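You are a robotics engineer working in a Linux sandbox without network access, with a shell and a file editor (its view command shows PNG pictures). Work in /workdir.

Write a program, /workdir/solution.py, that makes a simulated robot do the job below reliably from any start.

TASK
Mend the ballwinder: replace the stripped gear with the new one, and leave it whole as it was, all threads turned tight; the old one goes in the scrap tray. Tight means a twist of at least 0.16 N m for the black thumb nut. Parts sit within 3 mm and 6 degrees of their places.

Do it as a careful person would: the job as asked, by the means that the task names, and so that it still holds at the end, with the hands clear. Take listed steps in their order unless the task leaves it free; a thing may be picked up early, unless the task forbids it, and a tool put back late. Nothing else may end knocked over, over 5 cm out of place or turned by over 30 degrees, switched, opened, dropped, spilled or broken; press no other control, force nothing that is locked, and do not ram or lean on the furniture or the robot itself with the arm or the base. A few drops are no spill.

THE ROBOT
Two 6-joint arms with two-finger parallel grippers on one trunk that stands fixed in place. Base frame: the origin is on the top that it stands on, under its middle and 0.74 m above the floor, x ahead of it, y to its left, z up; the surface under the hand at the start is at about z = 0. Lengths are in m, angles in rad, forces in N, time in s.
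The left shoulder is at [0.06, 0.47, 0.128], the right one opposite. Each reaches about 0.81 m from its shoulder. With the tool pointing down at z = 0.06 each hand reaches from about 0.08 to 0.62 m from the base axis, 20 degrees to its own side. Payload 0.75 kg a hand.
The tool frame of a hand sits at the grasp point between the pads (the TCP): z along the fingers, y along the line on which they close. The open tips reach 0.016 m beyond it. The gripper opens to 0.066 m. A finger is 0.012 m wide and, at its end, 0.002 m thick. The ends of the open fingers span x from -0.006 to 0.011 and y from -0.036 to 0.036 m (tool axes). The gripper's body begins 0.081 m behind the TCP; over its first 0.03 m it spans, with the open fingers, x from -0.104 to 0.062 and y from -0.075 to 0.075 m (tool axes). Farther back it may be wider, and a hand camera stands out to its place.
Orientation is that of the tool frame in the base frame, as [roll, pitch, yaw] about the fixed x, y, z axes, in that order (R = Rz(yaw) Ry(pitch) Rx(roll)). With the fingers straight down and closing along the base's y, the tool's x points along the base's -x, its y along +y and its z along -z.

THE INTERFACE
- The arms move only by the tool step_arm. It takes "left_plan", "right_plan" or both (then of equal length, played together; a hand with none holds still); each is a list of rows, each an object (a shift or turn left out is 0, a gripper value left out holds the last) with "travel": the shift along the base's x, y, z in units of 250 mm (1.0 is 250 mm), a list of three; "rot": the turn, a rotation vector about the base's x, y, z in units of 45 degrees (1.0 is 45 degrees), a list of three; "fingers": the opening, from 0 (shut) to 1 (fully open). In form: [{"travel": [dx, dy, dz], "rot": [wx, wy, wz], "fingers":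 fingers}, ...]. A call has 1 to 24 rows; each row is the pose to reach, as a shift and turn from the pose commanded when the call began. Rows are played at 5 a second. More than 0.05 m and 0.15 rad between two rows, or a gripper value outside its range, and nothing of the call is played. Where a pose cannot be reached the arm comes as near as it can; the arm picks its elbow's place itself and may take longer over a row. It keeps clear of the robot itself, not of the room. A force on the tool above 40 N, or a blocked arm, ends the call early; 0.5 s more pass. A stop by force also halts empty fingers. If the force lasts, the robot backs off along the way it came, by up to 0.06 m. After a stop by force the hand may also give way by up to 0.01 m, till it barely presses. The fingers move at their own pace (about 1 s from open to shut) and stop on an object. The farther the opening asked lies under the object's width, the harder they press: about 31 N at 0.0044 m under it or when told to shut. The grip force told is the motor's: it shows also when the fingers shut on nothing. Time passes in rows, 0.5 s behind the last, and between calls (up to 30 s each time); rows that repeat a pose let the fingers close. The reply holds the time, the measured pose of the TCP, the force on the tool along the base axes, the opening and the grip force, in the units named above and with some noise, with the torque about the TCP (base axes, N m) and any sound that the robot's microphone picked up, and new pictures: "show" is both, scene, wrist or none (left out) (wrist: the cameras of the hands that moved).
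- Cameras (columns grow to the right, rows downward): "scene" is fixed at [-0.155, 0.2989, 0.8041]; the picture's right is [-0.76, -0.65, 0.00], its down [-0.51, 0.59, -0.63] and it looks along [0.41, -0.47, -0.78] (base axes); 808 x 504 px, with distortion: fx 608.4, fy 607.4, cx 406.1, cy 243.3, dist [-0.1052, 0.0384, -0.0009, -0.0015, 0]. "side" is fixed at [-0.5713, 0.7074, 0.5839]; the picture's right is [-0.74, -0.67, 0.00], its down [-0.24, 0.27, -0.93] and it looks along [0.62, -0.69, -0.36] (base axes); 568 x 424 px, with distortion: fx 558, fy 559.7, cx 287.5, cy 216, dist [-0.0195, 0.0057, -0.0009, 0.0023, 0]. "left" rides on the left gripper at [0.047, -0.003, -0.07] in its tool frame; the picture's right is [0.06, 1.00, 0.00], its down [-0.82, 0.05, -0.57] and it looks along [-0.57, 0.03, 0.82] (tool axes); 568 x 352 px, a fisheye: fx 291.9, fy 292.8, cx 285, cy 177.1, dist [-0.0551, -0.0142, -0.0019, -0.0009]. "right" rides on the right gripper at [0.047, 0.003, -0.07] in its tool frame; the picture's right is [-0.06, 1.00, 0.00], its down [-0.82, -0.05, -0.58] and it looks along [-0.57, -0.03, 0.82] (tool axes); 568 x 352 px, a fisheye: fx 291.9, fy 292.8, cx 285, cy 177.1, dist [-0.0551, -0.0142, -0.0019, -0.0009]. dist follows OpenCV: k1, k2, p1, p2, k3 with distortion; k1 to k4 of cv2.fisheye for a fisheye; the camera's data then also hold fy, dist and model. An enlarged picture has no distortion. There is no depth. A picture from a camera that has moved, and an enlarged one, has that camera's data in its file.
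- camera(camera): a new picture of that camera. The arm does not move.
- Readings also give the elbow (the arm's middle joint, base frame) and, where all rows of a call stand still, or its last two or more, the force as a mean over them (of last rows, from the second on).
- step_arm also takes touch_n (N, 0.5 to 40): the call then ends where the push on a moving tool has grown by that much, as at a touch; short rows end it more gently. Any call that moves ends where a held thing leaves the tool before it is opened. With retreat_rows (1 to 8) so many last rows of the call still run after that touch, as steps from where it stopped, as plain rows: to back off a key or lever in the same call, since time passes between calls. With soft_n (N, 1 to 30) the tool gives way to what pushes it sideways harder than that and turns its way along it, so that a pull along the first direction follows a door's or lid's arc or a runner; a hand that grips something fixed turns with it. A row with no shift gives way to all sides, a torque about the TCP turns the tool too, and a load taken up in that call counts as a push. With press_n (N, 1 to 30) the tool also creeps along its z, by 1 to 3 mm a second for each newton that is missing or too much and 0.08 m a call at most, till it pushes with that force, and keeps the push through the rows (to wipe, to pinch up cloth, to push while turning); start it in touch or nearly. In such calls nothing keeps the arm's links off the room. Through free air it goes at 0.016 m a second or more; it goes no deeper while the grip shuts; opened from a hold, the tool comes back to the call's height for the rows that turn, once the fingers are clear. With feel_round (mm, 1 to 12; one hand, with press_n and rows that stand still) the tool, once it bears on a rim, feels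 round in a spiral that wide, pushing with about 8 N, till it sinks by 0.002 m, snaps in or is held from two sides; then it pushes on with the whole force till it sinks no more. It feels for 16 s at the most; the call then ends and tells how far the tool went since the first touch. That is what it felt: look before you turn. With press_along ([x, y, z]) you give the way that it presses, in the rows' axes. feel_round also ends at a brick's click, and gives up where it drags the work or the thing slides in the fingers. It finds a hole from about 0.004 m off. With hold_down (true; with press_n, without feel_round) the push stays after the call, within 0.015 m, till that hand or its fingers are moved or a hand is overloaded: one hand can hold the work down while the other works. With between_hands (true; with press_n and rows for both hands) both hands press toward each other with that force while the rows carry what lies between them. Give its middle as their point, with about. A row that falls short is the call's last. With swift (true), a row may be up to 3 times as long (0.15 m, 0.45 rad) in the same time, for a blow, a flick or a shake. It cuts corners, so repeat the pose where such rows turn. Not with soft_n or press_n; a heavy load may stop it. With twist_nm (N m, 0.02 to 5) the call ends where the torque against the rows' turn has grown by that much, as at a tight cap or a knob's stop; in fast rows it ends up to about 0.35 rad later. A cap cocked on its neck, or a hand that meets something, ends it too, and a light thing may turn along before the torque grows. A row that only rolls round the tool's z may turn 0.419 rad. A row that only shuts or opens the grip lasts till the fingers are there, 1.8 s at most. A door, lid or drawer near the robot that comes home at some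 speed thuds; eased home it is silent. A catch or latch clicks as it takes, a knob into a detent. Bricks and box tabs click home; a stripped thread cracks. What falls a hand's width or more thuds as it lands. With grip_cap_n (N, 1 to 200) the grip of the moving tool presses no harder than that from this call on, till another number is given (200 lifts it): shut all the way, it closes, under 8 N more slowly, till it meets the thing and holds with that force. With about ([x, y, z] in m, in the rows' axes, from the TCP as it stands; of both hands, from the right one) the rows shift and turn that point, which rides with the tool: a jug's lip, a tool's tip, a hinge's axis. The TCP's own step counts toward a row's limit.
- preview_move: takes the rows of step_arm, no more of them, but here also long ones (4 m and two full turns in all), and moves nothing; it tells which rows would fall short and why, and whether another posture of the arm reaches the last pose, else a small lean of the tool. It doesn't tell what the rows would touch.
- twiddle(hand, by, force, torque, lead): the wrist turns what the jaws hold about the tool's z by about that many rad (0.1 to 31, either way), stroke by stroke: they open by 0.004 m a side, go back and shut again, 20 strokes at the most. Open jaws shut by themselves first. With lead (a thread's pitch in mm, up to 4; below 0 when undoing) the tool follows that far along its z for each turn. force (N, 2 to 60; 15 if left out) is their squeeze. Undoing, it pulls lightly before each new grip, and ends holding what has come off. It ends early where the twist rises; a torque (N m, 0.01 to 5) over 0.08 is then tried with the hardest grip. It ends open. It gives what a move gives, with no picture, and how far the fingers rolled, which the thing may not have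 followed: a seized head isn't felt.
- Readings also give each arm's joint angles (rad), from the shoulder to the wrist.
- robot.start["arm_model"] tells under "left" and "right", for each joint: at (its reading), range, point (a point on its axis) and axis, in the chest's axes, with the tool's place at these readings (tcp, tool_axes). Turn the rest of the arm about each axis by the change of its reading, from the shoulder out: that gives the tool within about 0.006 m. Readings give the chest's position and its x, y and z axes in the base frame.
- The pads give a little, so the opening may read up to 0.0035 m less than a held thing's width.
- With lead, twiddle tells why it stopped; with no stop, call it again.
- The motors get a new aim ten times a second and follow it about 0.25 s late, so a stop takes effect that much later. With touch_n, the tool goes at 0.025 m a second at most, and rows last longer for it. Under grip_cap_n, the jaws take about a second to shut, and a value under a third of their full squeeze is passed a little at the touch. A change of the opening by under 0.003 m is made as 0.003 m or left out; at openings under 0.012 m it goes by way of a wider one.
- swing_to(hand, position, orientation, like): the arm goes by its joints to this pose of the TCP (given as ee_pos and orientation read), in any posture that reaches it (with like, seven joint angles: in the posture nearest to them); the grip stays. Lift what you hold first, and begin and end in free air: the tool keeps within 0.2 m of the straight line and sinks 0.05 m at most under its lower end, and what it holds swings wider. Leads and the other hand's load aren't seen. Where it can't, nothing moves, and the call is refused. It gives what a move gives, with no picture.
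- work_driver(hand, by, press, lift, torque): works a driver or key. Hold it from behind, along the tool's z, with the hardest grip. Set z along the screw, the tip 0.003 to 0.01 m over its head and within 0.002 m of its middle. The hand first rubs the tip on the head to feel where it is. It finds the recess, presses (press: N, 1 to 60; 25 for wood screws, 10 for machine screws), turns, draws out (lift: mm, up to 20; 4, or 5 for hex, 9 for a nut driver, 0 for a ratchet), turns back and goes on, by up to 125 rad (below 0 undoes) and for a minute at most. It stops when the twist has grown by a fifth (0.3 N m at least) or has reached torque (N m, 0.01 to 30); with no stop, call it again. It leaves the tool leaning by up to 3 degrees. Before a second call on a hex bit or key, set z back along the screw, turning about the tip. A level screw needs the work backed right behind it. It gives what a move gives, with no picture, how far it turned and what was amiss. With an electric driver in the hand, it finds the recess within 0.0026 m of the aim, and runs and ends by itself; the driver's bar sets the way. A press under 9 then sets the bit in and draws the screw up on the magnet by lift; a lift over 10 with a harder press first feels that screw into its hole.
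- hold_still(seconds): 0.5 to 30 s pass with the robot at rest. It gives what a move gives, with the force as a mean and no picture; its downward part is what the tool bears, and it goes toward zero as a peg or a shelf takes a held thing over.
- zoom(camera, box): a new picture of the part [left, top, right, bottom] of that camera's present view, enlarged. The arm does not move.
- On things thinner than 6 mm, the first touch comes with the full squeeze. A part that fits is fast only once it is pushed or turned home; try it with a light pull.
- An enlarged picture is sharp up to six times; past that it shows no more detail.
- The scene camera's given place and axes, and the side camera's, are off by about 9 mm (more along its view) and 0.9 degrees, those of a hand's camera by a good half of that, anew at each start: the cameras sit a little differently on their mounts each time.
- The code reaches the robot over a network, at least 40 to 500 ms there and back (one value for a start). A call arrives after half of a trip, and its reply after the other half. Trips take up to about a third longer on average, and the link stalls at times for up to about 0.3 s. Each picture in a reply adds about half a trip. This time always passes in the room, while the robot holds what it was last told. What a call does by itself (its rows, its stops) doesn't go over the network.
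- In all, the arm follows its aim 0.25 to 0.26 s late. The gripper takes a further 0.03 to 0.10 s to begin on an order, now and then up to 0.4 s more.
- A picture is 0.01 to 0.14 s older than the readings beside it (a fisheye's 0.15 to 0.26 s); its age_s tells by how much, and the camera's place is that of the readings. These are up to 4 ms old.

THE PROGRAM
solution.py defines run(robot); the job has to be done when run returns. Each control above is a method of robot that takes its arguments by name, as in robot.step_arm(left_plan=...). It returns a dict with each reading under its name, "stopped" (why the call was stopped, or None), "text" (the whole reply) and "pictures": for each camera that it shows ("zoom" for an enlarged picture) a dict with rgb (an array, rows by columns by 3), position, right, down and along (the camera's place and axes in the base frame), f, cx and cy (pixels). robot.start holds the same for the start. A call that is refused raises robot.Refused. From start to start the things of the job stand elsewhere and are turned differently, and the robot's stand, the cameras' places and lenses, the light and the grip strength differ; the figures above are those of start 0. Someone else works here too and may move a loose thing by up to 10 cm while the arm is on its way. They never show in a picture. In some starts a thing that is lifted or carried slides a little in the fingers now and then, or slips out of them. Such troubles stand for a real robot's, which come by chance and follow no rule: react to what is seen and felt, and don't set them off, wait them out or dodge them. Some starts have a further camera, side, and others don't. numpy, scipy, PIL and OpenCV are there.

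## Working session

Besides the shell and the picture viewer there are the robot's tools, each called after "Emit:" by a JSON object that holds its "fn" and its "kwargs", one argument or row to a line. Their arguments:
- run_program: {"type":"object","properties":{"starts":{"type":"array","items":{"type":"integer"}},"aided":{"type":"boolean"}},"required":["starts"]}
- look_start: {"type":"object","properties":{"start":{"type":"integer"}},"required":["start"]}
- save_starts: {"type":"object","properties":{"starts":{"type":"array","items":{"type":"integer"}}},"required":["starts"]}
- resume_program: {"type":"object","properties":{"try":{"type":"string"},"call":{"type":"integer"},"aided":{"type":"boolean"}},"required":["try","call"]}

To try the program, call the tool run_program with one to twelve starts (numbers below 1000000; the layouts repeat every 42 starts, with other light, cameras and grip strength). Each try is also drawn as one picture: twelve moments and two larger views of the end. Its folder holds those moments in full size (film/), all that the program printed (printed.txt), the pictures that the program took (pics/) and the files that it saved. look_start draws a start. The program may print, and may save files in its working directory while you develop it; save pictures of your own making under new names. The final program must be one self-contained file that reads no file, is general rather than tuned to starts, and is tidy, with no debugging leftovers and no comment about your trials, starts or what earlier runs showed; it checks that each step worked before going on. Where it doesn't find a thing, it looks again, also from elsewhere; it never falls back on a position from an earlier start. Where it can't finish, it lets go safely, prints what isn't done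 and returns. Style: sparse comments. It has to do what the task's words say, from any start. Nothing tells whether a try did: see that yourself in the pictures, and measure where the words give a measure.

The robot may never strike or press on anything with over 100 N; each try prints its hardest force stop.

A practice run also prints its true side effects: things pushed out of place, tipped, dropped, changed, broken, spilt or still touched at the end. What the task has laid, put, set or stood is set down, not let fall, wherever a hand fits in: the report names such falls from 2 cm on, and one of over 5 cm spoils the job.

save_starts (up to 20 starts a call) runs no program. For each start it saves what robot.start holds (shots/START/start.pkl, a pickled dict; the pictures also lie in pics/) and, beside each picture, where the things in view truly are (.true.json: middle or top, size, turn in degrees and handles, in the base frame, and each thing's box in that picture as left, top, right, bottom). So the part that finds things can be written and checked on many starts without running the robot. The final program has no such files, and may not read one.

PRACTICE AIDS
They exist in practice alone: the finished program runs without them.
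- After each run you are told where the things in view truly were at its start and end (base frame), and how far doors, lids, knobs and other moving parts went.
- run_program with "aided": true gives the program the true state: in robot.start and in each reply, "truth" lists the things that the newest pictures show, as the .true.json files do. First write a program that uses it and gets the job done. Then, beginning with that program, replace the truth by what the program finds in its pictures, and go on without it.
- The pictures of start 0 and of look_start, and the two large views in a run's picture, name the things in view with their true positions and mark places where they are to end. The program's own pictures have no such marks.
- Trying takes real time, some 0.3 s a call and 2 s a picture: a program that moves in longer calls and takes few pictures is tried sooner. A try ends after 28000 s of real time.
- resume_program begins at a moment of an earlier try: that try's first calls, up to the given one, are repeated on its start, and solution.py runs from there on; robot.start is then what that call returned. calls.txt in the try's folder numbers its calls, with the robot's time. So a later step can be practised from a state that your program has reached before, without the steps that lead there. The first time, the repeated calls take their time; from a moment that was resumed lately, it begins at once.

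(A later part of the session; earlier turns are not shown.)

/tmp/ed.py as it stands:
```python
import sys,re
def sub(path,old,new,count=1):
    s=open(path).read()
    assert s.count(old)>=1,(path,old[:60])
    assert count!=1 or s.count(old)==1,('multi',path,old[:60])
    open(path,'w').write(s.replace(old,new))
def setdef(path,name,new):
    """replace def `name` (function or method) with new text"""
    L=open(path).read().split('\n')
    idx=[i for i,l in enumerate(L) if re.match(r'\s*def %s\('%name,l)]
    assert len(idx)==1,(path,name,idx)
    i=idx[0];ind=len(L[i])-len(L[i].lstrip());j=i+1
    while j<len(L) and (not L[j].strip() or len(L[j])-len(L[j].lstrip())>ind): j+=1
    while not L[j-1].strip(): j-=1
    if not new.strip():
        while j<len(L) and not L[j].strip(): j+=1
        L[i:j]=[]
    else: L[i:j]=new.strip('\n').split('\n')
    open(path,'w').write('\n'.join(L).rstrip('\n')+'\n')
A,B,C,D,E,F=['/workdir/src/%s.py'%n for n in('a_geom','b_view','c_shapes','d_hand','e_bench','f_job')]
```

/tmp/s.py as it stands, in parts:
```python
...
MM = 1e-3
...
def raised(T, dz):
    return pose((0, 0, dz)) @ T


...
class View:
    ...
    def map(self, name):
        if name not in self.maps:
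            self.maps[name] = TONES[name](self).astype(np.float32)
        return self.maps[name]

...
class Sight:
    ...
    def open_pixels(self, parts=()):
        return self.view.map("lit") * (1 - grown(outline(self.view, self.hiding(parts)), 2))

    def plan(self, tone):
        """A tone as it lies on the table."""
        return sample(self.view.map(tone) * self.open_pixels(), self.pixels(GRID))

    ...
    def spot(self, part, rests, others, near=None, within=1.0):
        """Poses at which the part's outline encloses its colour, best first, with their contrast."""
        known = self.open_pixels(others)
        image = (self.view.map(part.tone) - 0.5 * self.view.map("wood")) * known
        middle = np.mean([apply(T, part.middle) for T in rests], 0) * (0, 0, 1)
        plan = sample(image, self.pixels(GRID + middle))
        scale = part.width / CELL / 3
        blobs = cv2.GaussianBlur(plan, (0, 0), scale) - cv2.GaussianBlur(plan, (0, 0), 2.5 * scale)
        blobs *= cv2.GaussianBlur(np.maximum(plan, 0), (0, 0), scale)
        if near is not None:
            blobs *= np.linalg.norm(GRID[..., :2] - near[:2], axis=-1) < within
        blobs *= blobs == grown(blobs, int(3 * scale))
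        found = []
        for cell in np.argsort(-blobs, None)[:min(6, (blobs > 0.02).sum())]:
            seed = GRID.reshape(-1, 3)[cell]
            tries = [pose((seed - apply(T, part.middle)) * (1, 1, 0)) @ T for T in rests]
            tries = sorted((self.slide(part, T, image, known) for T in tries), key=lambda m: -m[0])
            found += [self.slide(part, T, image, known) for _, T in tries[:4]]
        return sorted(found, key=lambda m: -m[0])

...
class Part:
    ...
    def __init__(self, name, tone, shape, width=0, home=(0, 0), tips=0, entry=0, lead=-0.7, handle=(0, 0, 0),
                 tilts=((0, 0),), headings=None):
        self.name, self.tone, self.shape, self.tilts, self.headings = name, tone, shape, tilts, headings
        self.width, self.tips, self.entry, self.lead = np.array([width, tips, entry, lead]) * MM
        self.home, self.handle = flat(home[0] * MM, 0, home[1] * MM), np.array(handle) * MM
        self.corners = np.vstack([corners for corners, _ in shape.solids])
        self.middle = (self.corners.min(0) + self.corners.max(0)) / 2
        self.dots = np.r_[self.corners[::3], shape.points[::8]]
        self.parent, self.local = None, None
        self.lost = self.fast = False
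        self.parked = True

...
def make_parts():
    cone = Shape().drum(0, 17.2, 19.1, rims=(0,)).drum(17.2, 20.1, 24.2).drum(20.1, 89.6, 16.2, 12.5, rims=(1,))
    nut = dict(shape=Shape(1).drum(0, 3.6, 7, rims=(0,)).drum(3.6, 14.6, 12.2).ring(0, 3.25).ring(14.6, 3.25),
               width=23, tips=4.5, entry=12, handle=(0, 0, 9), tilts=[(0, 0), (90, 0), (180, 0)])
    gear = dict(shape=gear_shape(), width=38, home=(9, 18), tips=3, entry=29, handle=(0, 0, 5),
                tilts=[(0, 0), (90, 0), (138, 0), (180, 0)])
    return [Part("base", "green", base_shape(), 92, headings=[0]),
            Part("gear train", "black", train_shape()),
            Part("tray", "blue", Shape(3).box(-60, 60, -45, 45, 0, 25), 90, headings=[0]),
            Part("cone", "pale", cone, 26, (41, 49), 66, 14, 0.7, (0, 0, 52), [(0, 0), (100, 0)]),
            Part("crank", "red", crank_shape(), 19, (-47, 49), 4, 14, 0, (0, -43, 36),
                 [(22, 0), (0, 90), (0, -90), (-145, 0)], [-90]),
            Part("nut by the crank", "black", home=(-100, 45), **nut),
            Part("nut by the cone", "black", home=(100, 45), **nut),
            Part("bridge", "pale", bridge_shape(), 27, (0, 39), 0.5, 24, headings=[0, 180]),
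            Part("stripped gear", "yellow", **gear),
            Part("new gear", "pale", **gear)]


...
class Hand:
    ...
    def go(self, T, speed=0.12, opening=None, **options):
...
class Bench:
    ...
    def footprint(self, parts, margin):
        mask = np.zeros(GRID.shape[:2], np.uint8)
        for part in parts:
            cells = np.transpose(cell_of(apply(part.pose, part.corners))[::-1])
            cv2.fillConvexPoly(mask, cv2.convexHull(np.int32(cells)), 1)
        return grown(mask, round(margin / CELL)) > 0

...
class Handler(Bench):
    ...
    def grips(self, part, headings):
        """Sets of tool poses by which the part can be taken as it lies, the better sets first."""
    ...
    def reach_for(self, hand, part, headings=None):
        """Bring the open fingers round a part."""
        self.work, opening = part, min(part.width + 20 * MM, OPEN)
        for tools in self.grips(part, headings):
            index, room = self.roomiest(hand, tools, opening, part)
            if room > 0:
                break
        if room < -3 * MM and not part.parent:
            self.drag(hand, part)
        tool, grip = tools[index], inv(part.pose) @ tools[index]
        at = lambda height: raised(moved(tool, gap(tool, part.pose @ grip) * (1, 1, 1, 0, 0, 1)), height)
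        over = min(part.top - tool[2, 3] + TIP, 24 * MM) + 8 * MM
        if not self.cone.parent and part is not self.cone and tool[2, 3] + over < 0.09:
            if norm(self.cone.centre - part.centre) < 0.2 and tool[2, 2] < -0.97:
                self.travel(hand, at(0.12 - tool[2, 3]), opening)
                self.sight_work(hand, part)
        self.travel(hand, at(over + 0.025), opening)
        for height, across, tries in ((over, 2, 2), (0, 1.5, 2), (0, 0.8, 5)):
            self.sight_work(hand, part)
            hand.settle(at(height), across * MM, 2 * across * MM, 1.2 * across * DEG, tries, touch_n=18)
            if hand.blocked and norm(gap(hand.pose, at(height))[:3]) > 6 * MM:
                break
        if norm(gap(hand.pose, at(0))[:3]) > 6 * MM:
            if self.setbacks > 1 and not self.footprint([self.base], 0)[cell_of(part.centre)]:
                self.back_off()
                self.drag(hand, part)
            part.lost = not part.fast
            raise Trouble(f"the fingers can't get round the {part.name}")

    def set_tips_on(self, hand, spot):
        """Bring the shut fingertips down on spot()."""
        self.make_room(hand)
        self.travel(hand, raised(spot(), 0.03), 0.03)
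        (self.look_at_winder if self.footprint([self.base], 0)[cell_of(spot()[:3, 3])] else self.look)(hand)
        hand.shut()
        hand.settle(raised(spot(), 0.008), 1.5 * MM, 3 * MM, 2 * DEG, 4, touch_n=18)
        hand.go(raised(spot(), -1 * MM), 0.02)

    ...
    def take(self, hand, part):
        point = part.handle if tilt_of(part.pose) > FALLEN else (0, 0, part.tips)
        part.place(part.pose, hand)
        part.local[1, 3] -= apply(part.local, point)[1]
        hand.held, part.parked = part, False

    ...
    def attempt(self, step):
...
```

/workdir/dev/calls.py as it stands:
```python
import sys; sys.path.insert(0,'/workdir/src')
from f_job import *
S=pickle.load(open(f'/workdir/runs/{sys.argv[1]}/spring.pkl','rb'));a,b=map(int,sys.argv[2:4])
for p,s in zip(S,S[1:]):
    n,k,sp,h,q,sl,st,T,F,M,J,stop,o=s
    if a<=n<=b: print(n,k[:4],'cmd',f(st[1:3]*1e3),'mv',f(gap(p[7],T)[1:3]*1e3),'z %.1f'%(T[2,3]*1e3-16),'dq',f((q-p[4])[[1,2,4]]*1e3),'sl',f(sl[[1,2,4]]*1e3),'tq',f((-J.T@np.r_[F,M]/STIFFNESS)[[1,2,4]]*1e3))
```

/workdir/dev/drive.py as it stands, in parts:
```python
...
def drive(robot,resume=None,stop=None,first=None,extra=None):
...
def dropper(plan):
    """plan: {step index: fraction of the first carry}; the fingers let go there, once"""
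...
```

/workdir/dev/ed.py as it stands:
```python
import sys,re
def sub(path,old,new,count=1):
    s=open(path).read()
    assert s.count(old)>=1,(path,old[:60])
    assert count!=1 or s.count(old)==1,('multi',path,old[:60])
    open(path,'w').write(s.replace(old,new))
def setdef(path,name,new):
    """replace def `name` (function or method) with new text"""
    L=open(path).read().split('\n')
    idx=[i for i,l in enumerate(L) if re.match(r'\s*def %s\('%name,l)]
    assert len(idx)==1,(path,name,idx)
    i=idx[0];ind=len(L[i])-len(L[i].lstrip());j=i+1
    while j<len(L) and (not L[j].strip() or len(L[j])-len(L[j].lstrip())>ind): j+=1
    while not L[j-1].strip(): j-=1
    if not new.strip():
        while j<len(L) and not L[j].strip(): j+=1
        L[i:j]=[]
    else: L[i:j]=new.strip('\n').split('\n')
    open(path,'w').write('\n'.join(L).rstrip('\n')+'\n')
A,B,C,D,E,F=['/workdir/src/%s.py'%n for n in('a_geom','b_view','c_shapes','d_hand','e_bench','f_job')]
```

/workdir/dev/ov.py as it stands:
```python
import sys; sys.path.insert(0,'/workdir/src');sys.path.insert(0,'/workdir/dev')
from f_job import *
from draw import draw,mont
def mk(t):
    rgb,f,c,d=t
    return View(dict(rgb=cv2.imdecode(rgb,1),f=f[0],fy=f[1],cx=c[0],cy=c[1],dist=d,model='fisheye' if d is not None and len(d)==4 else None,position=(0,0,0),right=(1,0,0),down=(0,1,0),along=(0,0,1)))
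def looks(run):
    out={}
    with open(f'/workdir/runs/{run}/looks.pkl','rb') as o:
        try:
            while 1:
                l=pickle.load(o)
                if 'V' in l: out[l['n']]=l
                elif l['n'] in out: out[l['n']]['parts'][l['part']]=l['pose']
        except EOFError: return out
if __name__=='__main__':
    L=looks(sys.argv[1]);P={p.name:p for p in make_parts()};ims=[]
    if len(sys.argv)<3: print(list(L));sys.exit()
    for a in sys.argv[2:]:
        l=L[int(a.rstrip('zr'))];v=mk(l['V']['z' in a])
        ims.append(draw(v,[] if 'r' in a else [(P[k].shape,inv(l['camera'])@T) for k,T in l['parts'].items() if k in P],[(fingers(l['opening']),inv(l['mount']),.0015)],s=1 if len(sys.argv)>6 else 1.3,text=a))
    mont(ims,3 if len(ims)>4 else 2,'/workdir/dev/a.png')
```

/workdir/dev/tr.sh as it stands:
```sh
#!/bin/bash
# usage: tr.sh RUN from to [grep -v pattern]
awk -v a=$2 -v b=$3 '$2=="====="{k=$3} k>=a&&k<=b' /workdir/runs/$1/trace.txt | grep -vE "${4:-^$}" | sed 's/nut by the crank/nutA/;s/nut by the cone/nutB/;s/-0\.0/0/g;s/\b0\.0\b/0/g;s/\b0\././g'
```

View /workdir/dev/a.png

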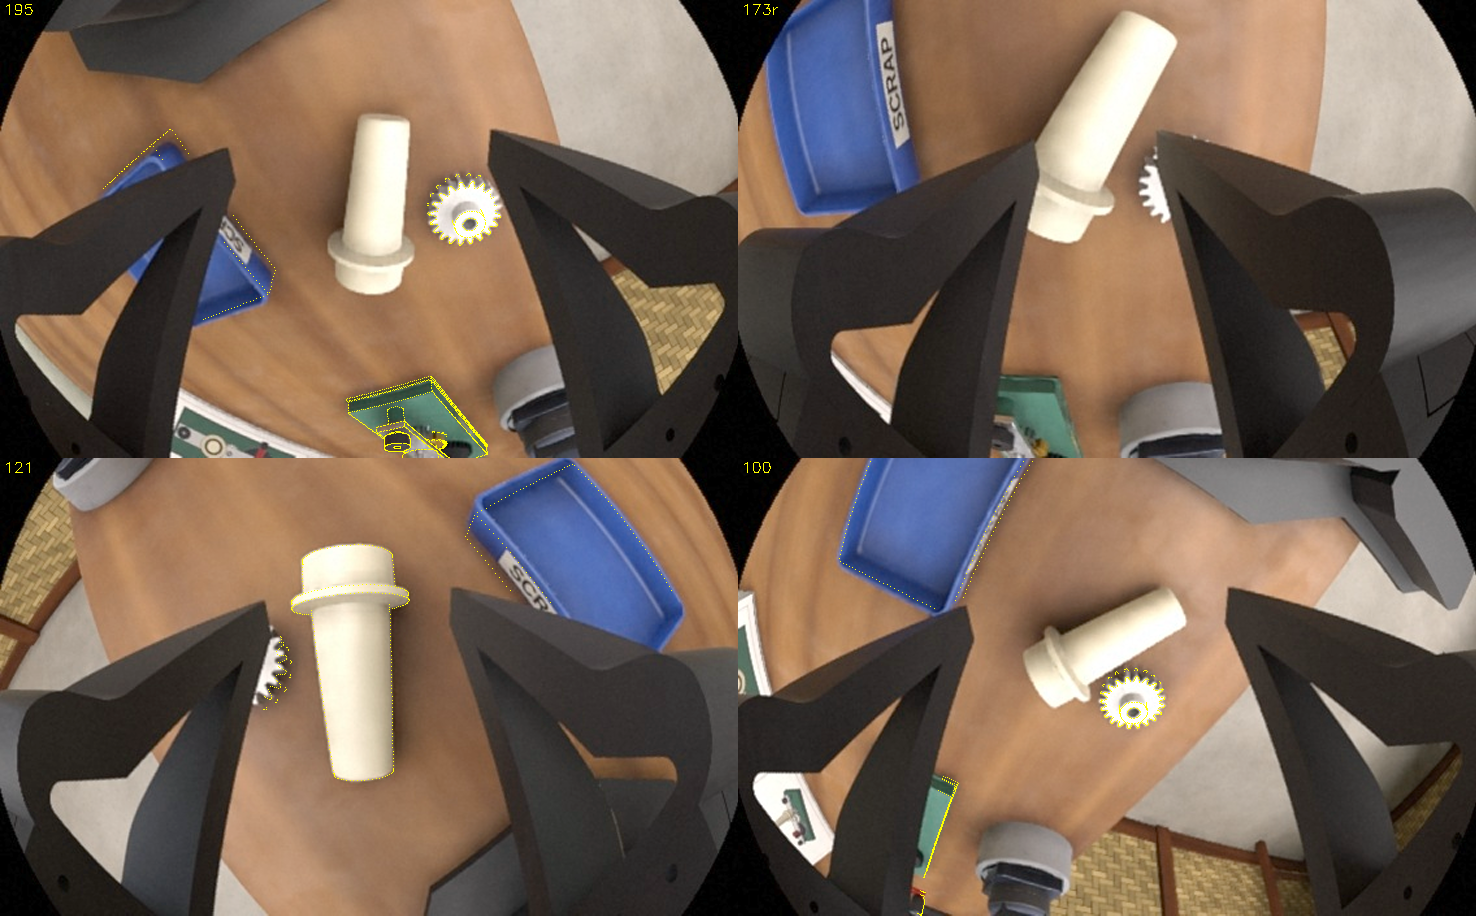

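```bash
cd /workdir && grep -n "!!" runs/057_start258/trace.txt | cut -c1-150 | head -20; dev/tr.sh 057_start258 11 11 'sink|hand up|out of reach|look|route' | cut -c1-150 | awk '!(/spot/ && seen[$1]++)' | head -60
```

```text
37:68 !! step_arm heard: pop
165:299 !! step_arm heard: pop
175:315 !! step_arm heard: thud
654:1067 !! step_arm stopped in row 6 (left hand): the torque grew by the amount asked=
663:1078 !! step_arm stopped in row 3 (left hand): the torque grew by the amount asked=
770:1268 !! step_arm stopped in row 18 (right hand): the torque grew by the amount asked=
780:1283 !! step_arm stopped in row 3 (right hand): the torque grew by the amount asked=
1089:1972 !! step_arm stopped in row 4 (left hand): the force on the tool changed by as much as was asked; the commanded pose now lies on the row's li
1174:2151 !! step_arm stopped in row 2 (left hand): the force on the tool changed by as much as was asked; the commanded pose now lies on the row's li
1175:2152 !! step_arm stopped in row 5 (left hand): the force on the tool passed its limit at 57 N (the readings are from after the stop)=
1291 ===== 11 fit the crank t=1603 real=1985
1299 locate crank [9.5 -2.9 .2 -.5 -.7 -18.2] .65 .63 True true-est [1.6 -1.1 -.6] tilt 4
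1304 locate crank [.7 .2 .5 .1 -.1 -.8] .69 .64 True true-est [2 -1.3 -1] tilt 4
1308 locate crank [.3 -.2 -.7 -.4 -.1 -.2] .78 .67 True true-est [2.1 -1.2 -.4] tilt 4
1308 hand round l tip [-149.3 38.3 4.4] ax [0 0] roll -.7 F [1.0 -.1 3.2] Tz .07 op 38.9
1309 hand shut l tip [-149.4 38.5 4.2] ax [.1 0] roll -.7 F [.2 -1.7 3.5] Tz .01 op 18.9
1313 locate crank [-.3 -.2 -.4 .3 .7 1.0] .68 .71 True true-est [1.4 -1.4 -.2] tilt 4
1314 DROP crank [-58.9 20.5 95.9]
1315 SETBACK the crank slipped out of the fingers
1325 locate crank [-5.2 -1.5 .8 -.1 .1 -11.6] .17 .04 False true-est [-32.3 10.5 -34.8] tilt 180
1373 locate crank [1.6 1.0 -12.9 -4.8 5.4 1.1] .36 .25 False true-est [-32.3 1.7 -22.8] tilt 180
1390 SETBACK the crank is nowhere to be seen
1400 locate crank [-2.5 2.0 -10.3 -3.2 -7.7 .1] .15 .15 False true-est [-31.7 11.2 -20.7] tilt 180
1448 locate crank [-.9 1.0 -17.5 -4.6 -2.7 -6.0] .38 .00 False true-est [-29.9 7.4 -15.4] tilt 180
1465 SETBACK the crank is nowhere to be seen
1475 locate crank [-.9 .3 -10.0 3.2 0 7.0] .29 .05 False true-est [-38.6 6.3 -23.9] tilt 180
1523 locate crank [1.6 1.0 -13.0 -5.1 5.4 2.2] .35 .25 False true-est [-32.5 1.7 -22.8] tilt 180
1537 locate crank [.1 .7 -13.2 -4.4 1.3 -4.1] .33 .24 False true-est [-31 4.9 -21.1] tilt 180
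1549 SETBACK the crank is nowhere to be seen
1559 locate crank [2.2 1.3 -8.2 -1.6 10.6 -9.3] .24 .13 False true-est [-30.1 -1.5 -29.2] tilt 180
1616 SETBACK the crank is nowhere to be seen
1626 locate crank [-2.6 -3.3 -3.1 -1.1 .2 -4.5] .35 .01 False true-est [-36.2 8.2 -30.9] tilt 180
1645 spot crank [-37.3 50.3 -86.9 -64.3 94.4 -117.1] tilt 90 .63 .25 true-est [22.8 -31.4 32.1] tilt 180
1645 locate crank [-.3 .1 -3.5 -2.7 -8.1 2.6] .21 .00 False true-est [-34.9 9.2 -27.3] tilt 180
1689 SETBACK the crank is nowhere to be seen
1699 locate crank [0 -.6 2.5 .6 0 22.6] .28 .00 False true-est [-43.8 4.1 -36.5] tilt 180
1724 locate crank [1.3 .9 .1 -1.9 -6.4 -3.7] .31 .09 False true-est [-31.9 6.8 -31.6] tilt 180
1753 locate crank [-2.8 1.4 -13.6 -4.8 -5.3 .3] .45 .23 False true-est [-31.8 10.6 -18.4] tilt 180
1771 SETBACK the crank is nowhere to be seen
1781 locate crank [-1.9 .9 14.2 -3.9 2.0 -7.0] .26 .00 False true-est [-30 6.4 -48.7] tilt 180
1830 locate crank [-1.9 -1.2 -10.7 -1.2 -5.2 14.8] .36 .01 False true-est [-41.2 9.1 -21.4] tilt 180
1848 SETBACK the crank is nowhere to be seen
1858 spot crank [20.4 58.0 -78.8 -72.2 -46.1 19.6] tilt 88 .62 .85 true-est [36 -25.9 22.2] tilt 180
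1858 locate crank [-.8 1.3 -5.1 2.6 12.7 -11.4] .34 .35 False true-est [-31.4 .4 -32.9] tilt 180
1864 locate crank [0 0 .6 -.3 .1 .5] .38 .00 False true-est [-35.1 5.7 -34.6] tilt 180
1893 locate crank [1.9 3.0 -18.3 -15.8 5.5 3.6] .24 .02 False true-est [-26.4 1.5 -16.8] tilt 180
1917 locate crank [-.5 .4 .8 -.7 -4.0 1.1] .10 .04 False true-est [-34.7 7.8 -33.2] tilt 180
1935 SETBACK the crank is nowhere to be seen
1945 locate crank [-2.4 -2.7 -2.2 -.7 1.6 -2.4] .28 .01 False true-est [-36.6 7.4 -32.3] tilt 180
1960 spot crank [10.2 67.6 -90.4 -65.4 -40.9 32.3] tilt 79 .78 .68 true-est [41.6 -17.1 27.4] tilt 180
1960 locate crank [-.7 -.2 2.3 -8.5 -7.6 -7.9] .29 .15 False true-est [-28.8 8.9 -32.9] tilt 180
1965 spot crank [-64.0 -8.8 5.0 22.6 81.2 83.3] tilt 26 .73 .62 true-est [13.7 -3.2 17.5] tilt 180
1965 locate crank [.6 2.4 3.4 -3.8 1.0 -17.7] .20 .12 False true-est [-24.8 3.4 -37.5] tilt 180
1972 !! step_arm stopped in row 4 (left hand): the force on the tool changed by as much as was asked; the commanded pose now lies on the row's line, a
1977 SETBACK there was no room round the crank
1988 locate crank [-1.6 .9 -15.0 1.0 -11.8 0] .17 .24 False true-est [-30.1 8.8 -14.2] tilt 180
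2028 locate crank [-.4 2.7 -11.8 -6.4 -5.6 2.4] .28 .22 False true-est [-26.6 5.1 -20.1] tilt 180
2047 locate crank [-.7 -.4 -1.3 1.8 -5.6 15.3] .51 .00 False true-est [-37.7 4.9 -30.4] tilt 180
2059 SETBACK the crank is nowhere to be seen
2070 spot crank [-1.4 13.0 42.8 103.8 -120.4 24.0] tilt 136 .97 .53 true-est [-5 -7.4 -9.1] tilt 180
2070 locate crank [2.5 5.0 10.7 -9.5 -1.8 -4.2] .21 .26 False true-est [-20.7 .3 -43.7] tilt 180
2076 spot crank [-2.9 4.3 -25.0 -74.7 56.0 44.1] tilt 90 .61 .35 true-est [17.7 -19.6 17.1] tilt 180
2076 locate crank [-.7 1.5 -12.5 -11.7 2.8 -4.5] .32 .25 False true-est [-23.1 1.6 -22.1] tilt 180
2113 locate crank [3.3 -1.8 -7.6 -2.3 6.2 16.8] .18 .00 False true-est [-37.8 -3.9 -28.6] tilt 180
2138 spot crank [16.4 -29.6 19.3 -127.7 -102.4 -5.8] tilt 138 .71 .80 true-est [6.7 7.5 15.8] tilt 180
2138 locate crank [1.8 2.6 5.0 -3.6 6.3 2.2] .17 .17 False true-est [-27.9 -2 -41.2] tilt 180
2144 spot crank [54.1 60.3 -23.7 93.9 -47.0 35.5] tilt 81 .68 .71 true-est [42.3 -34.6 30.9] tilt 180
2144 locate crank [-1.0 -5.2 -7.8 3.7 -13.1 -4.8] .43 .01 False true-est [-35.3 9 -20.8] tilt 180
2151 !! step_arm stopped in row 2 (left hand): the force on the tool changed by as much as was asked; the commanded pose now lies on the row's line, a
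2152 !! step_arm stopped in row 5 (left hand): the force on the tool passed its limit at 57 N (the readings are from after the stop)=
```

```bash
cd /workdir && python3 dev/ov.py 057_start258 1325zr 1965zr 2070zr 2144zr; tail -22 runs/057_start258/trace.txt | cut -c1-170; python3 dev/calls.py 057_start258 2145 2160
```

```text
2138 spot crank [-20.6 24.3 -6.2 -18.6 0.3 -19.1] tilt 11 0.80 0.63 true-est [13.7 14 17] tilt 180
2138 spot crank [-20.2 24.3 3.8 102.9 -116.8 39.6] tilt 125 0.74 0.57 true-est [8.5 8.9 23.9] tilt 180
2138 locate crank [1.8 2.6 5.0 -3.6 6.3 2.2] 0.17 0.17 False true-est [-27.9 -2 -41.2] tilt 180
2138 route left [91.1 141.6 86.7] roll 2.1 lack 0 z [178.2 86.7]
2144 look l [-0.1 -0.4 0.6 -0.1 0.1 -0.1] [0.0 0.1 0.1] 0.71
2144 spot crank [54.1 60.3 -23.7 93.9 -47.0 35.5] tilt 81 0.68 0.71 true-est [42.3 -34.6 30.9] tilt 180
2144 spot crank [51.4 36.7 -26.3 72.9 -64.2 21.8] tilt 89 0.66 0.56 true-est [32.2 -36.4 36.3] tilt 180
2144 spot crank [60.8 55.5 -27.9 75.7 -53.5 36.7] tilt 95 0.77 0.41 true-est [43.3 -42.6 39.9] tilt 180
2144 locate crank [-1.0 -5.2 -7.8 3.7 -13.1 -4.8] 0.43 0.01 False true-est [-35.3 9 -20.8] tilt 180
2144 route left [132.0 189.3 69.2] roll 0.3 lack 0 z [89.2 89.2]
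2149 look l [-0.3 0.0 -0.8 0.3 -0.4 0.2] [0.1 -0.0 -0.1] 0.77
2151 !! step_arm stopped in row 2 (left hand): the force on the tool changed by as much as was asked; the commanded pose now lies on the row's line, as far along as the t
2152 !! step_arm stopped in row 5 (left hand): the force on the tool passed its limit at 57 N (the readings are from after the stop)=
2161 SETBACK there was no room round the crank
2161 FAILED Traceback (most recent call last):
  File "/workdir/dev/drive.py", line 21, in drive
    trace(job,'=====',i,name,'t=%.0f real=%.0f'%(job.robot.t,time.time()-t0));job.attempt(step)
                                                                              ~~~~~~~~~~~^^^^^^
  File "/workdir/src/f_job.py", line 319, in attempt
    raise Trouble("too many setbacks")
d_hand.Trouble: too many setbacks

2145 hook cmd [46.3 3.0] mv [41.8 5.4] z 73.2 dq [-180.8 198.9 -129.7] sl [-10.2 4.2 -2.8] tq [0.2 6.6 4.4]
2146 hook cmd [3.2 -22.4] mv [6.8 -23.3] z 49.9 dq [84.3 -5.9 24.4] sl [10.0 -4.2 2.8] tq [-1.2 -6.7 -3.5]
2150 hook cmd [0.0 0.0] mv [0.3 -1.6] z 48.3 dq [2.0 -0.6 1.2] sl [9.9 -3.7 1.7] tq [-1.7 -8.3 -4.4]
2151 hook cmd [-0.8 -19.1] mv [-0.1 -2.0] z 46.3 dq [5.8 1.3 -5.0] sl [0.0 0.0 0.0] tq [-0.5 -4.1 -2.2]
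2152 hook cmd [-1.0 -27.9] mv [0.7 -1.2] z 45.1 dq [2.4 1.9 -2.4] sl [0.0 0.0 0.0] tq [-0.6 -1.9 -1.0]
2153 hook cmd [1.9 -2.3] mv [-0.2 -0.0] z 45.1 dq [0.3 -0.4 -0.4] sl [4.3 4.2 0.1] tq [2.8 1.8 -1.0]
2154 hook cmd [1.2 -1.5] mv [0.3 -1.0] z 44.1 dq [1.7 2.1 -2.6] sl [5.6 4.2 2.5] tq [4.8 2.0 -1.9]
2155 hook cmd [0.8 -1.0] mv [0.5 -0.4] z 43.6 dq [0.6 1.1 0.3] sl [7.1 4.2 2.0] tq [2.0 2.4 -0.3]
2156 hook cmd [1.3 -1.6] mv [1.2 -1.9] z 41.8 dq [3.5 3.5 -2.0] sl [7.0 3.8 2.8] tq [2.0 2.5 -0.2]
2157 hook cmd [1.3 -1.6] mv [2.0 -3.3] z 38.5 dq [8.5 3.4 1.0] sl [1.9 3.5 1.5] tq [1.1 -0.4 -0.5]
2158 hook cmd [1.6 -1.9] mv [0.3 -0.2] z 38.3 dq [0.1 0.8 0.1] sl [5.8 4.2 0.9] tq [2.1 3.8 1.8]
2159 hook cmd [1.5 -1.8] mv [1.4 -1.7] z 36.6 dq [2.8 3.7 -0.7] sl [6.9 4.0 1.2] tq [2.0 2.1 0.3]
2160 hook cmd [1.4 -1.7] mv [2.1 -1.9] z 34.7 dq [2.0 5.7 -0.8] sl [8.5 1.6 1.6] tq [2.5 2.5 -0.6]
```

View /workdir/dev/a.png

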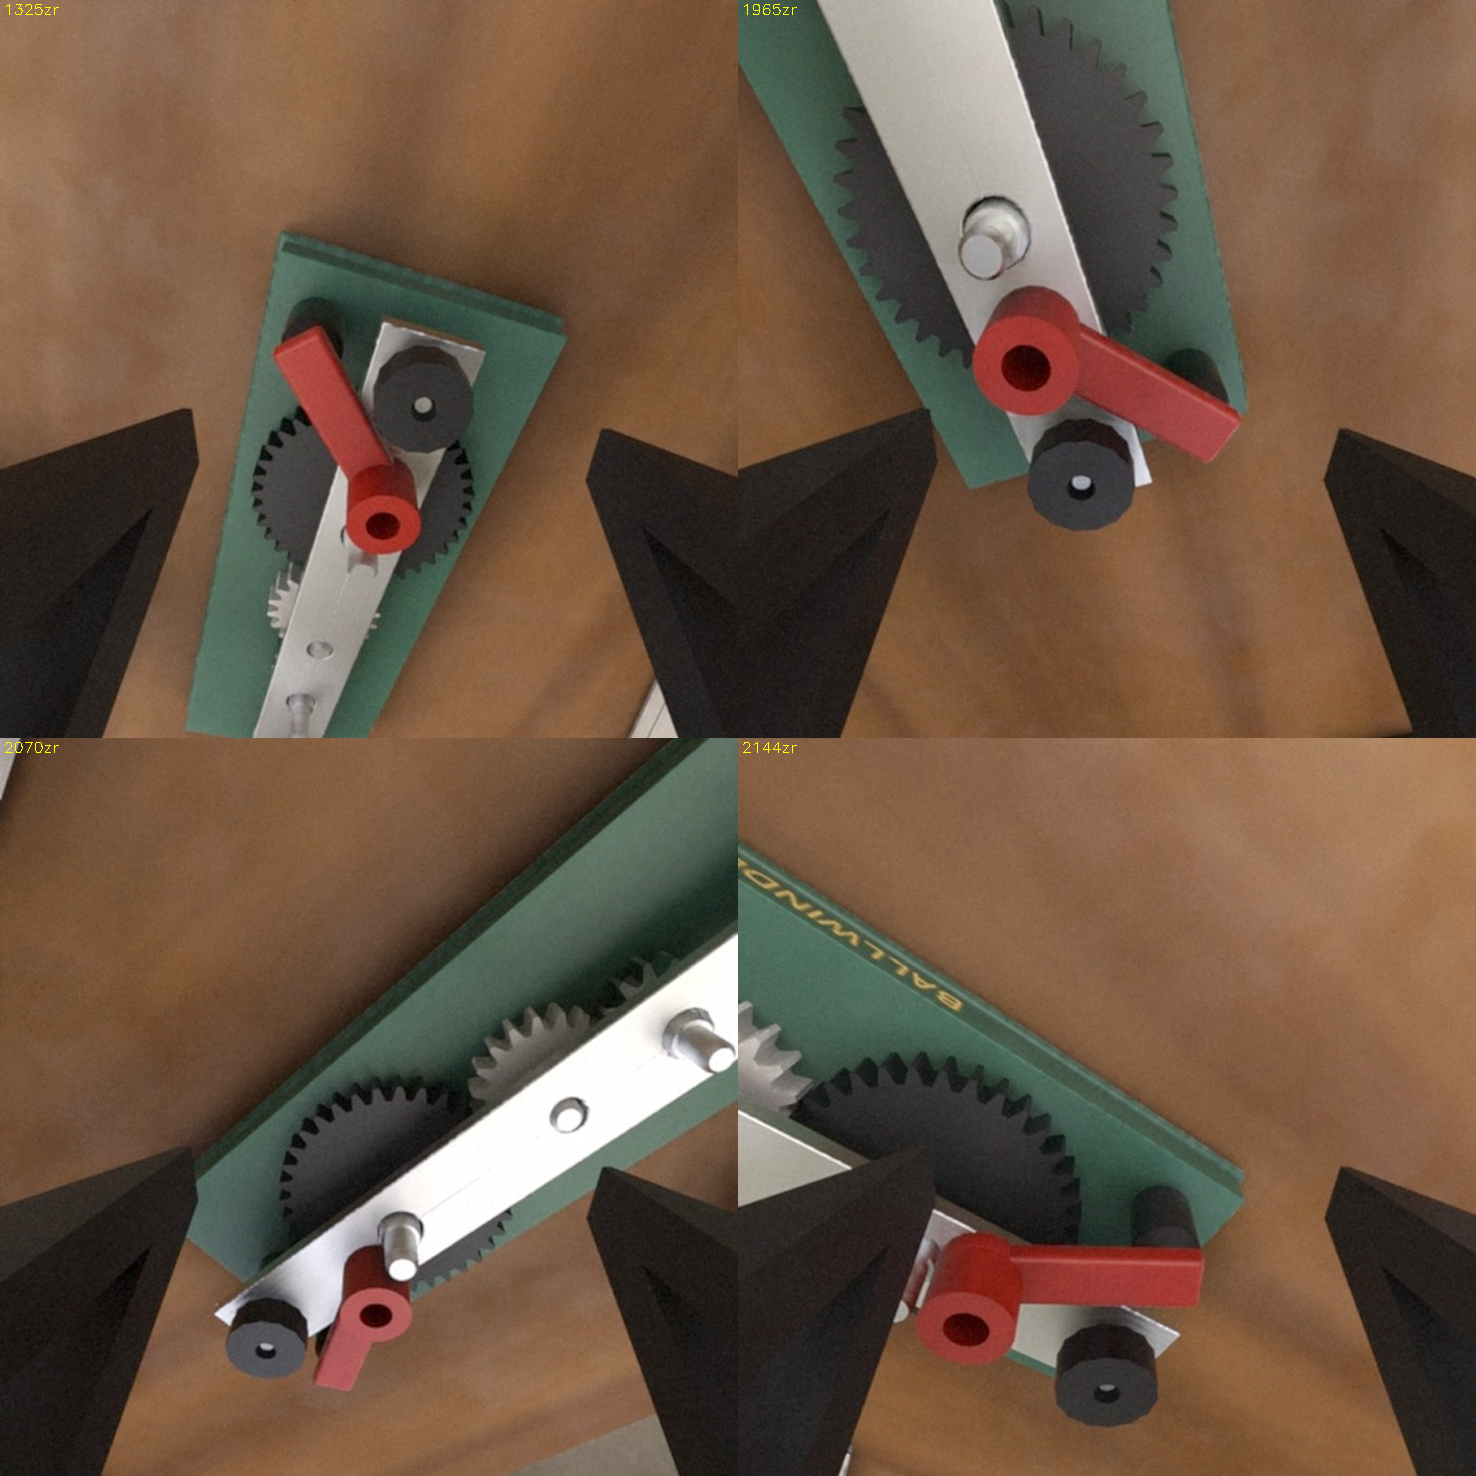

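```bash
cd /workdir && python3 - <<'EOF'
import sys; sys.path.insert(0,'dev')
from ed import *
sub(C,"self.lost = self.fast = False","self.lost = self.fast = self.balked = False")
sub(C,"[(22, 0), (0, 90), (0, -90), (-145, 0)]","[(22, 0), (0, 90), (0, -90), (-145, 0), (180, 0)]")
sub(F,'''        """Bring the open fingers round a part."""''','''        """Bring the open fingers round a part; where the best grip balked last time, by the next best."""''')
sub(F,"for tools in self.grips(part, headings):","for tools in list(self.grips(part, headings))[part.balked:]:")
sub(F,'''            if self.setbacks > 1 and not self.footprint([self.base], 0)''','''            part.balked = not part.balked
            if self.setbacks > 1 and not self.footprint([self.base], 0)''')
sub(F,"hand.held, part.parked = part, False","hand.held, part.parked, part.balked = part, False, False")
sub(F,"hand.go(raised(spot(), -1 * MM), 0.02)","hand.go(raised(spot(), -1 * MM), 0.02, touch_n=20)")
EOF
python3 dev/build.py /tmp/s.py; ls runs/057_start256/state_* runs/057_start258/state_11*; cat dev/stub.py
cat > solution.py <<'EOF'
import sys; sys.path.insert(0,'/workdir/dev')
from drive import *
def run(robot):
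    n,k=(256,1) if robot.start['t']<200 else (258,11)
    rng=np.random.default_rng(n);plan={(n+4*i)%12+1:rng.uniform(.1,1) for i in range(3)}
    drive(robot,resume=('057_start%d'%n,k),stop=k+1,first=dropper({k:plan[k]}),extra=lambda job: job.attempt(job.take_stock))
EOF
```

```text
unused globals set()
1868 lines; longest 120
runs/057_start256/state_1_33.pkl
runs/057_start258/state_11_1291.pkl
import sys; sys.path.insert(0,'/workdir/dev')
from drive import *
def run(robot): drive(robot)
```

Emit:
{"fn": "resume_program", "kwargs": {
  "try": "057_start256",
  "call": 33,
  "aided": true
}}

```text
start 256: the program ran to its end; ended at 218 s after 171 calls; force stops 0; side effects: none; picture: runs/058_start256/film.png
truly, at the start (base frame, m): large drive gear middle [0.14, 0.097, 0.035], turned -90.0 degrees; spindle pinion middle [0.14, 0.009, 0.035], turned -90.0 degrees; new gear middle [0.012, -0.23, 0.01], turned -110.0 degrees; bridge plate middle [0.14, 0.05, 0.042], turned -90.0 degrees; black thumb nut middle [0.14, 0.15, 0.052], turned -90.0 degrees; black thumb nut middle [0.14, -0.05, 0.052], turned -90.0 degrees; ballwinder crank middle [0.119, 0.097, 0.073], turned -90.0 degrees; winding cone middle [0.14, 0.009, 0.094], turned -90.0 degrees; stripped gear middle [0.14, 0.041, 0.028], turned -90.0 degrees; scrap tray top [0.187, -0.295, 0.004], turned -92.0 degrees; leaflet middle [0.401, 0.071, 0.133], turned -74.0 degrees; ballwinder base middle [0.14, 0.05, 0.029], turned -90.0 degrees; scrap tray middle [0.187, -0.295, 0.013], turned -92.0 degrees
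truly, at the end (base frame, m): large drive gear middle [0.14, 0.097, 0.035], turned -90.0 degrees; spindle pinion middle [0.14, 0.009, 0.035], turned -75.0 degrees; new gear middle [0.012, -0.23, 0.01], turned -110.0 degrees; bridge plate middle [0.14, 0.05, 0.042], turned -90.0 degrees; black thumb nut middle [0.14, 0.15, 0.052], turned -90.0 degrees; black thumb nut middle [0.14, -0.05, 0.052], turned -90.0 degrees; ballwinder crank middle [0.12, 0.097, 0.073], turned -90.0 degrees; winding cone middle [0.109, -0.147, 0.045], turned -171.0 degrees; stripped gear middle [0.14, 0.041, 0.028], turned -90.0 degrees; scrap tray top [0.187, -0.295, 0.004], turned -92.0 degrees; scrap tray middle [0.187, -0.295, 0.013], turned -92.0 degrees; ballwinder base middle [0.14, 0.05, 0.029], turned -90.0 degrees; leaflet middle [0.401, 0.071, 0.133], turned -74.0 degrees
Setback: the cone slipped out of the fingers.
real 225
```

Emit:
{"fn": "resume_program", "kwargs": {
  "try": "057_start258",
  "call": 1291,
  "aided": true
}}

```text
start 258: the program ran to its end; ended at 3010 s after 956 calls; force stops 0; side effects: none; picture: runs/059_start258/film.png
truly, at the start (base frame, m): large drive gear middle [0.14, 0.097, 0.035], turned -90.0 degrees; spindle pinion middle [0.14, 0.009, 0.035], turned -90.0 degrees; new gear middle [0.085, -0.155, 0.01], turned 76.0 degrees; bridge plate middle [0.14, 0.05, 0.042], turned -90.0 degrees; black thumb nut middle [0.14, 0.15, 0.052], turned -90.0 degrees; black thumb nut middle [0.14, -0.05, 0.052], turned -90.0 degrees; ballwinder crank middle [0.119, 0.097, 0.073], turned -90.0 degrees; winding cone middle [0.14, 0.009, 0.094], turned -90.0 degrees; stripped gear middle [0.14, 0.041, 0.028], turned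 -90.0 degrees; scrap tray top [0.104, -0.27, 0.004], turned -64.0 degrees; leaflet middle [0.422, -0.017, 0.133], turned -74.0 degrees; ballwinder base middle [0.14, 0.05, 0.029], turned -90.0 degrees; scrap tray middle [0.104, -0.27, 0.013], turned -64.0 degrees
truly, at the end (base frame, m): large drive gear middle [0.138, 0.096, 0.035], turned -90.0 degrees; spindle pinion middle [0.138, 0.009, 0.035], turned -74.0 degrees; new gear middle [0.138, 0.041, 0.028], turned -138.0 degrees; bridge plate middle [0.138, 0.049, 0.042], turned -90.0 degrees; black thumb nut middle [0.137, 0.15, 0.052], turned 89.0 degrees; black thumb nut middle [0.138, -0.05, 0.052], turned 128.0 degrees; ballwinder crank middle [0.122, 0.134, 0.042], turned 43.0 degrees; winding cone middle [0.189, -0.145, 0.045], turned 19.0 degrees; stripped gear middle [0.104, -0.271, 0.014], turned -129.0 degrees; scrap tray top [0.104, -0.27, 0.004], turned -64.0 degrees; scrap tray middle [0.104, -0.27, 0.013], turned -64.0 degrees; ballwinder base middle [0.138, 0.05, 0.029], turned -90.0 degrees; leaflet middle [0.422, -0.017, 0.133], turned -74.0 degrees
Setback: the crank slipped out of the fingers.
Setback: the crank is nowhere to be seen.
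Setback: the crank is nowhere to be seen.
Setback: the crank is nowhere to be seen.
Setback: the crank is nowhere to be seen.
Setback: the crank is nowhere to be seen.
Setback: the crank is nowhere to be seen.
Setback: the crank is nowhere to be seen.
Setback: the crank isn't where it was.
Setback: the crank is nowhere to be seen.
Setback: the crank is nowhere to be seen.
Setback: the crank is nowhere to be seen.
FAILED in 11 fit the crank Trouble('too many setbacks')
real 1240
```

```bash
cd /workdir && cp dev/built_056.py solution.py; cat dev/guess.py; cat src/devlog.py; dev/tr.sh 058_start256 1 2 'sink|hand up|look|route|new gear' | cut -c1-150 | awk '!(/spot/ && seen[$1]++)' | sed -n '8,40p'
```

```text
from ov import *
import glob,time
def load(run,k,n):
    job=pickle.load(open(glob.glob(f'/workdir/runs/{run}/state_{k}_*.pkl')[0],'rb'));l=looks(run)[n]
    W=l['W'];job.belief.mean[job.winder.block]=*W[:2,3],yaw_of(W)
    return job,Sight([mk(t) for t in l['V']],l['camera'],[(fingers(l['opening']),inv(l['mount']),1.5*MM)])
if __name__=='__main__':
    run,k,name=sys.argv[1:4]
    for n in sys.argv[4:]:
        job,s=load(run,k,int(n));p=eval('job.'+name);p.lost=True;t=time.time()
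        G=job.guesses(s,p,p.tilts,job.winder.pose[:3,3],.3)
        print(n,'%.1fs'%(time.time()-t),*['%.2f %.2f %s t%.0f |'%(a,b,f(apply(inv(job.winder.pose)@T,p.middle)*1e3),tilt_of(T)/DEG) for a,b,T in G[:3]])
import numpy as np, pickle, time
from a_geom import *
f=lambda v:'['+' '.join('%.1f'%x for x in np.ravel(v))+']'
fg=lambda d:f(np.array(d)/([MM]*3+[DEG]*3))
NAMES={'base':'ballwinder base','tray':'scrap tray','cone':'winding cone','crank':'ballwinder crank','bridge':'bridge plate','nut by the crank':'black thumb nut','nut by the cone':'black thumb nut'}
MID={'cone':(0,0,.045),'crank':(0,-.0207,.024),'bridge':(0,0,.003),'tray':(0,0,.0125),'nut by the crank':(0,0,.0073),'nut by the cone':(0,0,.0073)}
T0=time.time()
def truerel(b,part,T):
    tr=b.robot.truth;B=tr.get('ballwinder base');c=tr.get(NAMES.get(part.name,part.name))
    if not B or not c: return ''
    B=B[0];mine=apply(inv(b.winder.pose)@T,MID.get(part.name,(0,0,.01)));Wt=inv(flat(*B['centre'][:2],0,B['yaw']*DEG))
    t=min(c,key=lambda t:norm(apply(Wt,t['centre'])-mine))
    return 'true-est %s tilt %s'%(f((apply(Wt,t['centre'])-mine)/MM).replace('.0',''),t['tilt'])
def trace(b,tag,*a):
    if tag=='look':
        h,s,*a=a;a=[h.name[0]]+a
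        with open('looks.pkl','ab') as o: pickle.dump(dict(n=b.robot.n,hand=h.name,camera=s.camera,mount=h.mount,opening=h.opening,W=b.winder.pose,q=h.q,reading=h.reading,parts={p.name:p.pose for p in b.others()},fitted=[p.name for p in b.parts if p.parent is b.winder],V=[(cv2.imencode('.jpg',v.rgb.astype(np.uint8),[1,93])[1],v.f,v.centre,v.dist) for v in s.views]),o)
    if tag in('locate','spot'):
        p,T,*a=a;a=[p.name,fg(gap(p.pose,T)) if p.local is not None else f(T[:3,3]/MM),*a,truerel(b,p,T)]
        with open('looks.pkl','ab') as o: pickle.dump(dict(n=b.robot.n,part=p.name,pose=T),o)
    if tag=='hand':
        h,*a=a;a=[*a,h.name[0],'tip',f(apply(inv(b.winder.pose)@h.pose,(.0025,0,.016))*1e3),'ax',f(h.pose[:2,2]/DEG),'roll %.1f'%h.roll(h.pose),'F',f(h.force),'Tz %.2f op %.1f'%(h.torque[2],h.opening*1e3)]
    with open('trace.txt','a') as o: print(b.robot.n,tag,*a,file=o)
class Tap:
    def __init__(s,robot,n=0): s.r=robot;s.n=n;s.start=robot.start;s.Refused=robot.Refused;s.truth={};s.t=0
    def __getstate__(s): return dict(n=s.n,truth=s.truth,t=s.t)
    def __getattr__(s,k):
        if k.startswith('__') or k=='r': raise AttributeError(k)
        def call(**a):
            s.n+=1;r=getattr(s.r,k)(**a);new={};s.t=r.get('t',s.t)
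            for t in r.get('truth') or []:
                if 'centre' in t: new.setdefault(t['name'],[]).append(t)
            s.truth.update(new)
            ex=[l for l in r['text'].split('\n') if l and not l.startswith(('left_','right_','chest','t:','taken','left joints','right joints','stops so far')) and 'times; it' not in l]
            if ex and k!='preview_move':
                with open('trace.txt','a') as o: print(s.n,'!!',k,' / '.join(ex)[:230].replace('; the commanded pose is now the measured one','='),file=o)
            return r
        return call
67 !! step_arm heard: pop
78 locate cone [2.2 -3.1 -.3 -2.4 -1.7 -.9] .88 .99 True true-est [1 -.6 -.6] tilt 2
78 place cone [136.0 -152.0] 30 44
79 DROP cone [201.9 -10.2 95.1]
80 !! step_arm heard: thud
80 SETBACK the cone slipped out of the fingers
90 spot cone [-68.2 -85.8 -94.9 3.0 -4.7 -29.8] tilt 0 .69 .28 true-est [22.6 -14.7 -25] tilt 100
90 locate cone [-.4 -.4 -7.6 6.5 -5.3 0] .38 .61 False true-est [264.5 -86.5 -68.9] tilt 100
98 spot cone [-56.8 -74.8 -66.7 105.9 -10.1 -51.9] tilt 99 1.28 .91 true-est [-2.5 -1 -.8] tilt 100
98 locate cone [0 0 0 0 0 0] .00 .00 False true-est [270 -91 -77] tilt 100
103 spot cone [-1.5 .4 1.0 0 0 -.4] tilt 99 1.25 .92 true-est [-2.8 1.2 -1.8] tilt 100
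103 locate cone [0 0 0 0 0 0] .00 .00 False true-est [270 -91 -77] tilt 100
108 locate cone [-.8 .4 .1 -.1 .1 -.1] 1.06 .99 True true-est [-2.7 2.9 -2] tilt 100
113 locate cone [0 -.1 -.3 0 0 .1] .98 .99 True true-est [-3.2 3 -1.8] tilt 100
117 locate cone [-.1 .2 -.1 -.2 .1 0] .88 .97 True true-est [-3 3.1 -1.9] tilt 100
118 hand round r tip [320.3 -98.5 14.3] ax [0 -.3] roll -.7 F [-1.1 2.7 -2.1] Tz 05 op 45.6
119 hand shut r tip [319.6 -98.5 14.8] ax [0 .1] roll -.7 F [-.3 5.5 .8] Tz 05 op 27.7
123 locate cone [.2 0 .2 0 0 -.2] .82 .94 True true-est [-2.4 3.1 -2.3] tilt 100
123 place cone [36.1 -138.6] 83 39
128 locate cone [0 0 -.1 0 -.1 0] .74 .84 True true-est [-2.5 -.1 -1.9] tilt 99
141 locate cone [.1 3.9 0 0 0 -.4] .83 .89 True true-est [-2.3 .4 -1.2] tilt 100
147 spot cone [-.2 .5 -.8 .1 0 -.6] tilt 99 1.22 .87 true-est [-1.8 .8 -.4] tilt 100
147 locate cone [-.6 -.8 -18.7 4.9 -6.5 -1.3] .12 .05 False true-est [140.4 -50.3 -57.9] tilt 100
152 spot cone [-.5 -.1 .6 .1 .7 .4] tilt 100 1.21 .84 true-est [-1.6 1.2 -.5] tilt 100
152 locate cone [-2.2 0 -13.1 0 -11.7 .8] .14 .62 False true-est [144.8 -44.7 -62.9] tilt 100
157 locate cone [-.2 -.4 .4 0 0 -.4] .97 .97 True true-est [-2.3 1.5 -.9] tilt 100
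161 locate cone [-.1 -.3 0 0 0 .1] 1.01 .95 True true-est [-2.6 1.6 -.9] tilt 100
165 locate cone [-.3 .2 -.1 0 0 -.1] .89 .92 True true-est [-2.5 1.9 -.8] tilt 100
170 hand round r tip [188.8 -54.6 15.8] ax [-38.6 5.3] roll -1.6 F [2.5 5.0 -2.8] Tz .09 op 45.6
171 hand shut r tip [188.6 -53.3 16.7] ax [-38.6 5.7] roll -1.6 F [1.7 3.9 .4] Tz .06 op 28.1
175 locate cone [1.1 -.2 .1 -.1 .2 0] .82 .89 True true-est [-2.5 1.9 -1.2] tilt 100
175 place cone [104.0 -152.0] 120 41
180 locate cone [.1 0 0 .1 -.2 0] .83 .97 True true-est [-.8 1 -.1] tilt 2
```

```bash
cd /workdir/dev && export PYTHONWARNINGS=ignore && echo before && python3 guess.py 057_start258 11 crank 1325 1373 1400 1965 2070 2144 && cd .. && python3 - <<'EOF'
import sys; sys.path.insert(0,'dev')
from ed import *
sub(B,'''        known = self.open_pixels(others)
''','''        known = self.open_pixels(others)
        if part.tone in ("red", "yellow"):  # no other part has these colours, so they count on top of others too
            known = np.maximum(known, self.view.map(part.tone) * self.open_pixels())
''')
EOF
cd dev && echo after && python3 guess.py 057_start258 11 crank 1325 1373 1400 1965 2070 2144
```

```text
before
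1325 0.6s
1373 0.1s
1400 0.7s
1965 3.6s 0.69 0.68 [-89.0 -14.0 31.5] t150 | 0.66 0.70 [-89.7 -11.8 25.6] t140 | 0.56 0.72 [-86.8 -13.6 35.6] t149 |
2070 3.6s 0.57 0.94 [-73.4 -10.7 51.4] t136 | 0.50 0.92 [-90.4 -32.3 30.8] t10 | 0.50 0.87 [-84.6 -28.1 35.0] t42 |
2144 2.3s 0.66 0.77 [-117.0 13.9 14.2] t83 | 0.64 0.69 [-114.0 9.5 21.5] t81 | 0.53 0.67 [-121.1 17.9 7.4] t95 |
after
1325 5.5s 0.71 0.71 [-67.6 -10.7 21.6] t148 | 0.58 0.69 [-77.7 -6.2 25.0] t126 | 0.56 0.67 [-70.9 -8.6 39.9] t40 |
1373 5.1s 0.87 0.74 [-13.3 2.2 13.2] t89 | 0.74 0.72 [-13.5 -1.7 14.6] t90 | 0.74 0.69 [-24.7 -11.1 6.7] t89 |
1400 1.1s
1965 6.3s 0.75 0.71 [-89.6 -14.0 30.3] t150 | 0.71 0.77 [-88.9 -14.0 31.5] t150 | 0.69 0.71 [-89.6 -10.9 23.6] t136 |
2070 6.2s 0.71 0.88 [-85.9 -30.4 24.3] t131 | 0.58 0.95 [-73.5 -10.9 51.2] t136 | 0.56 0.95 [-73.5 -10.6 51.5] t136 |
2144 3.8s 0.71 0.73 [-119.3 16.4 12.7] t82 | 0.59 0.72 [-90.2 -9.9 12.6] t97 | 0.52 0.70 [-91.2 -0.5 18.4] t139 |
```

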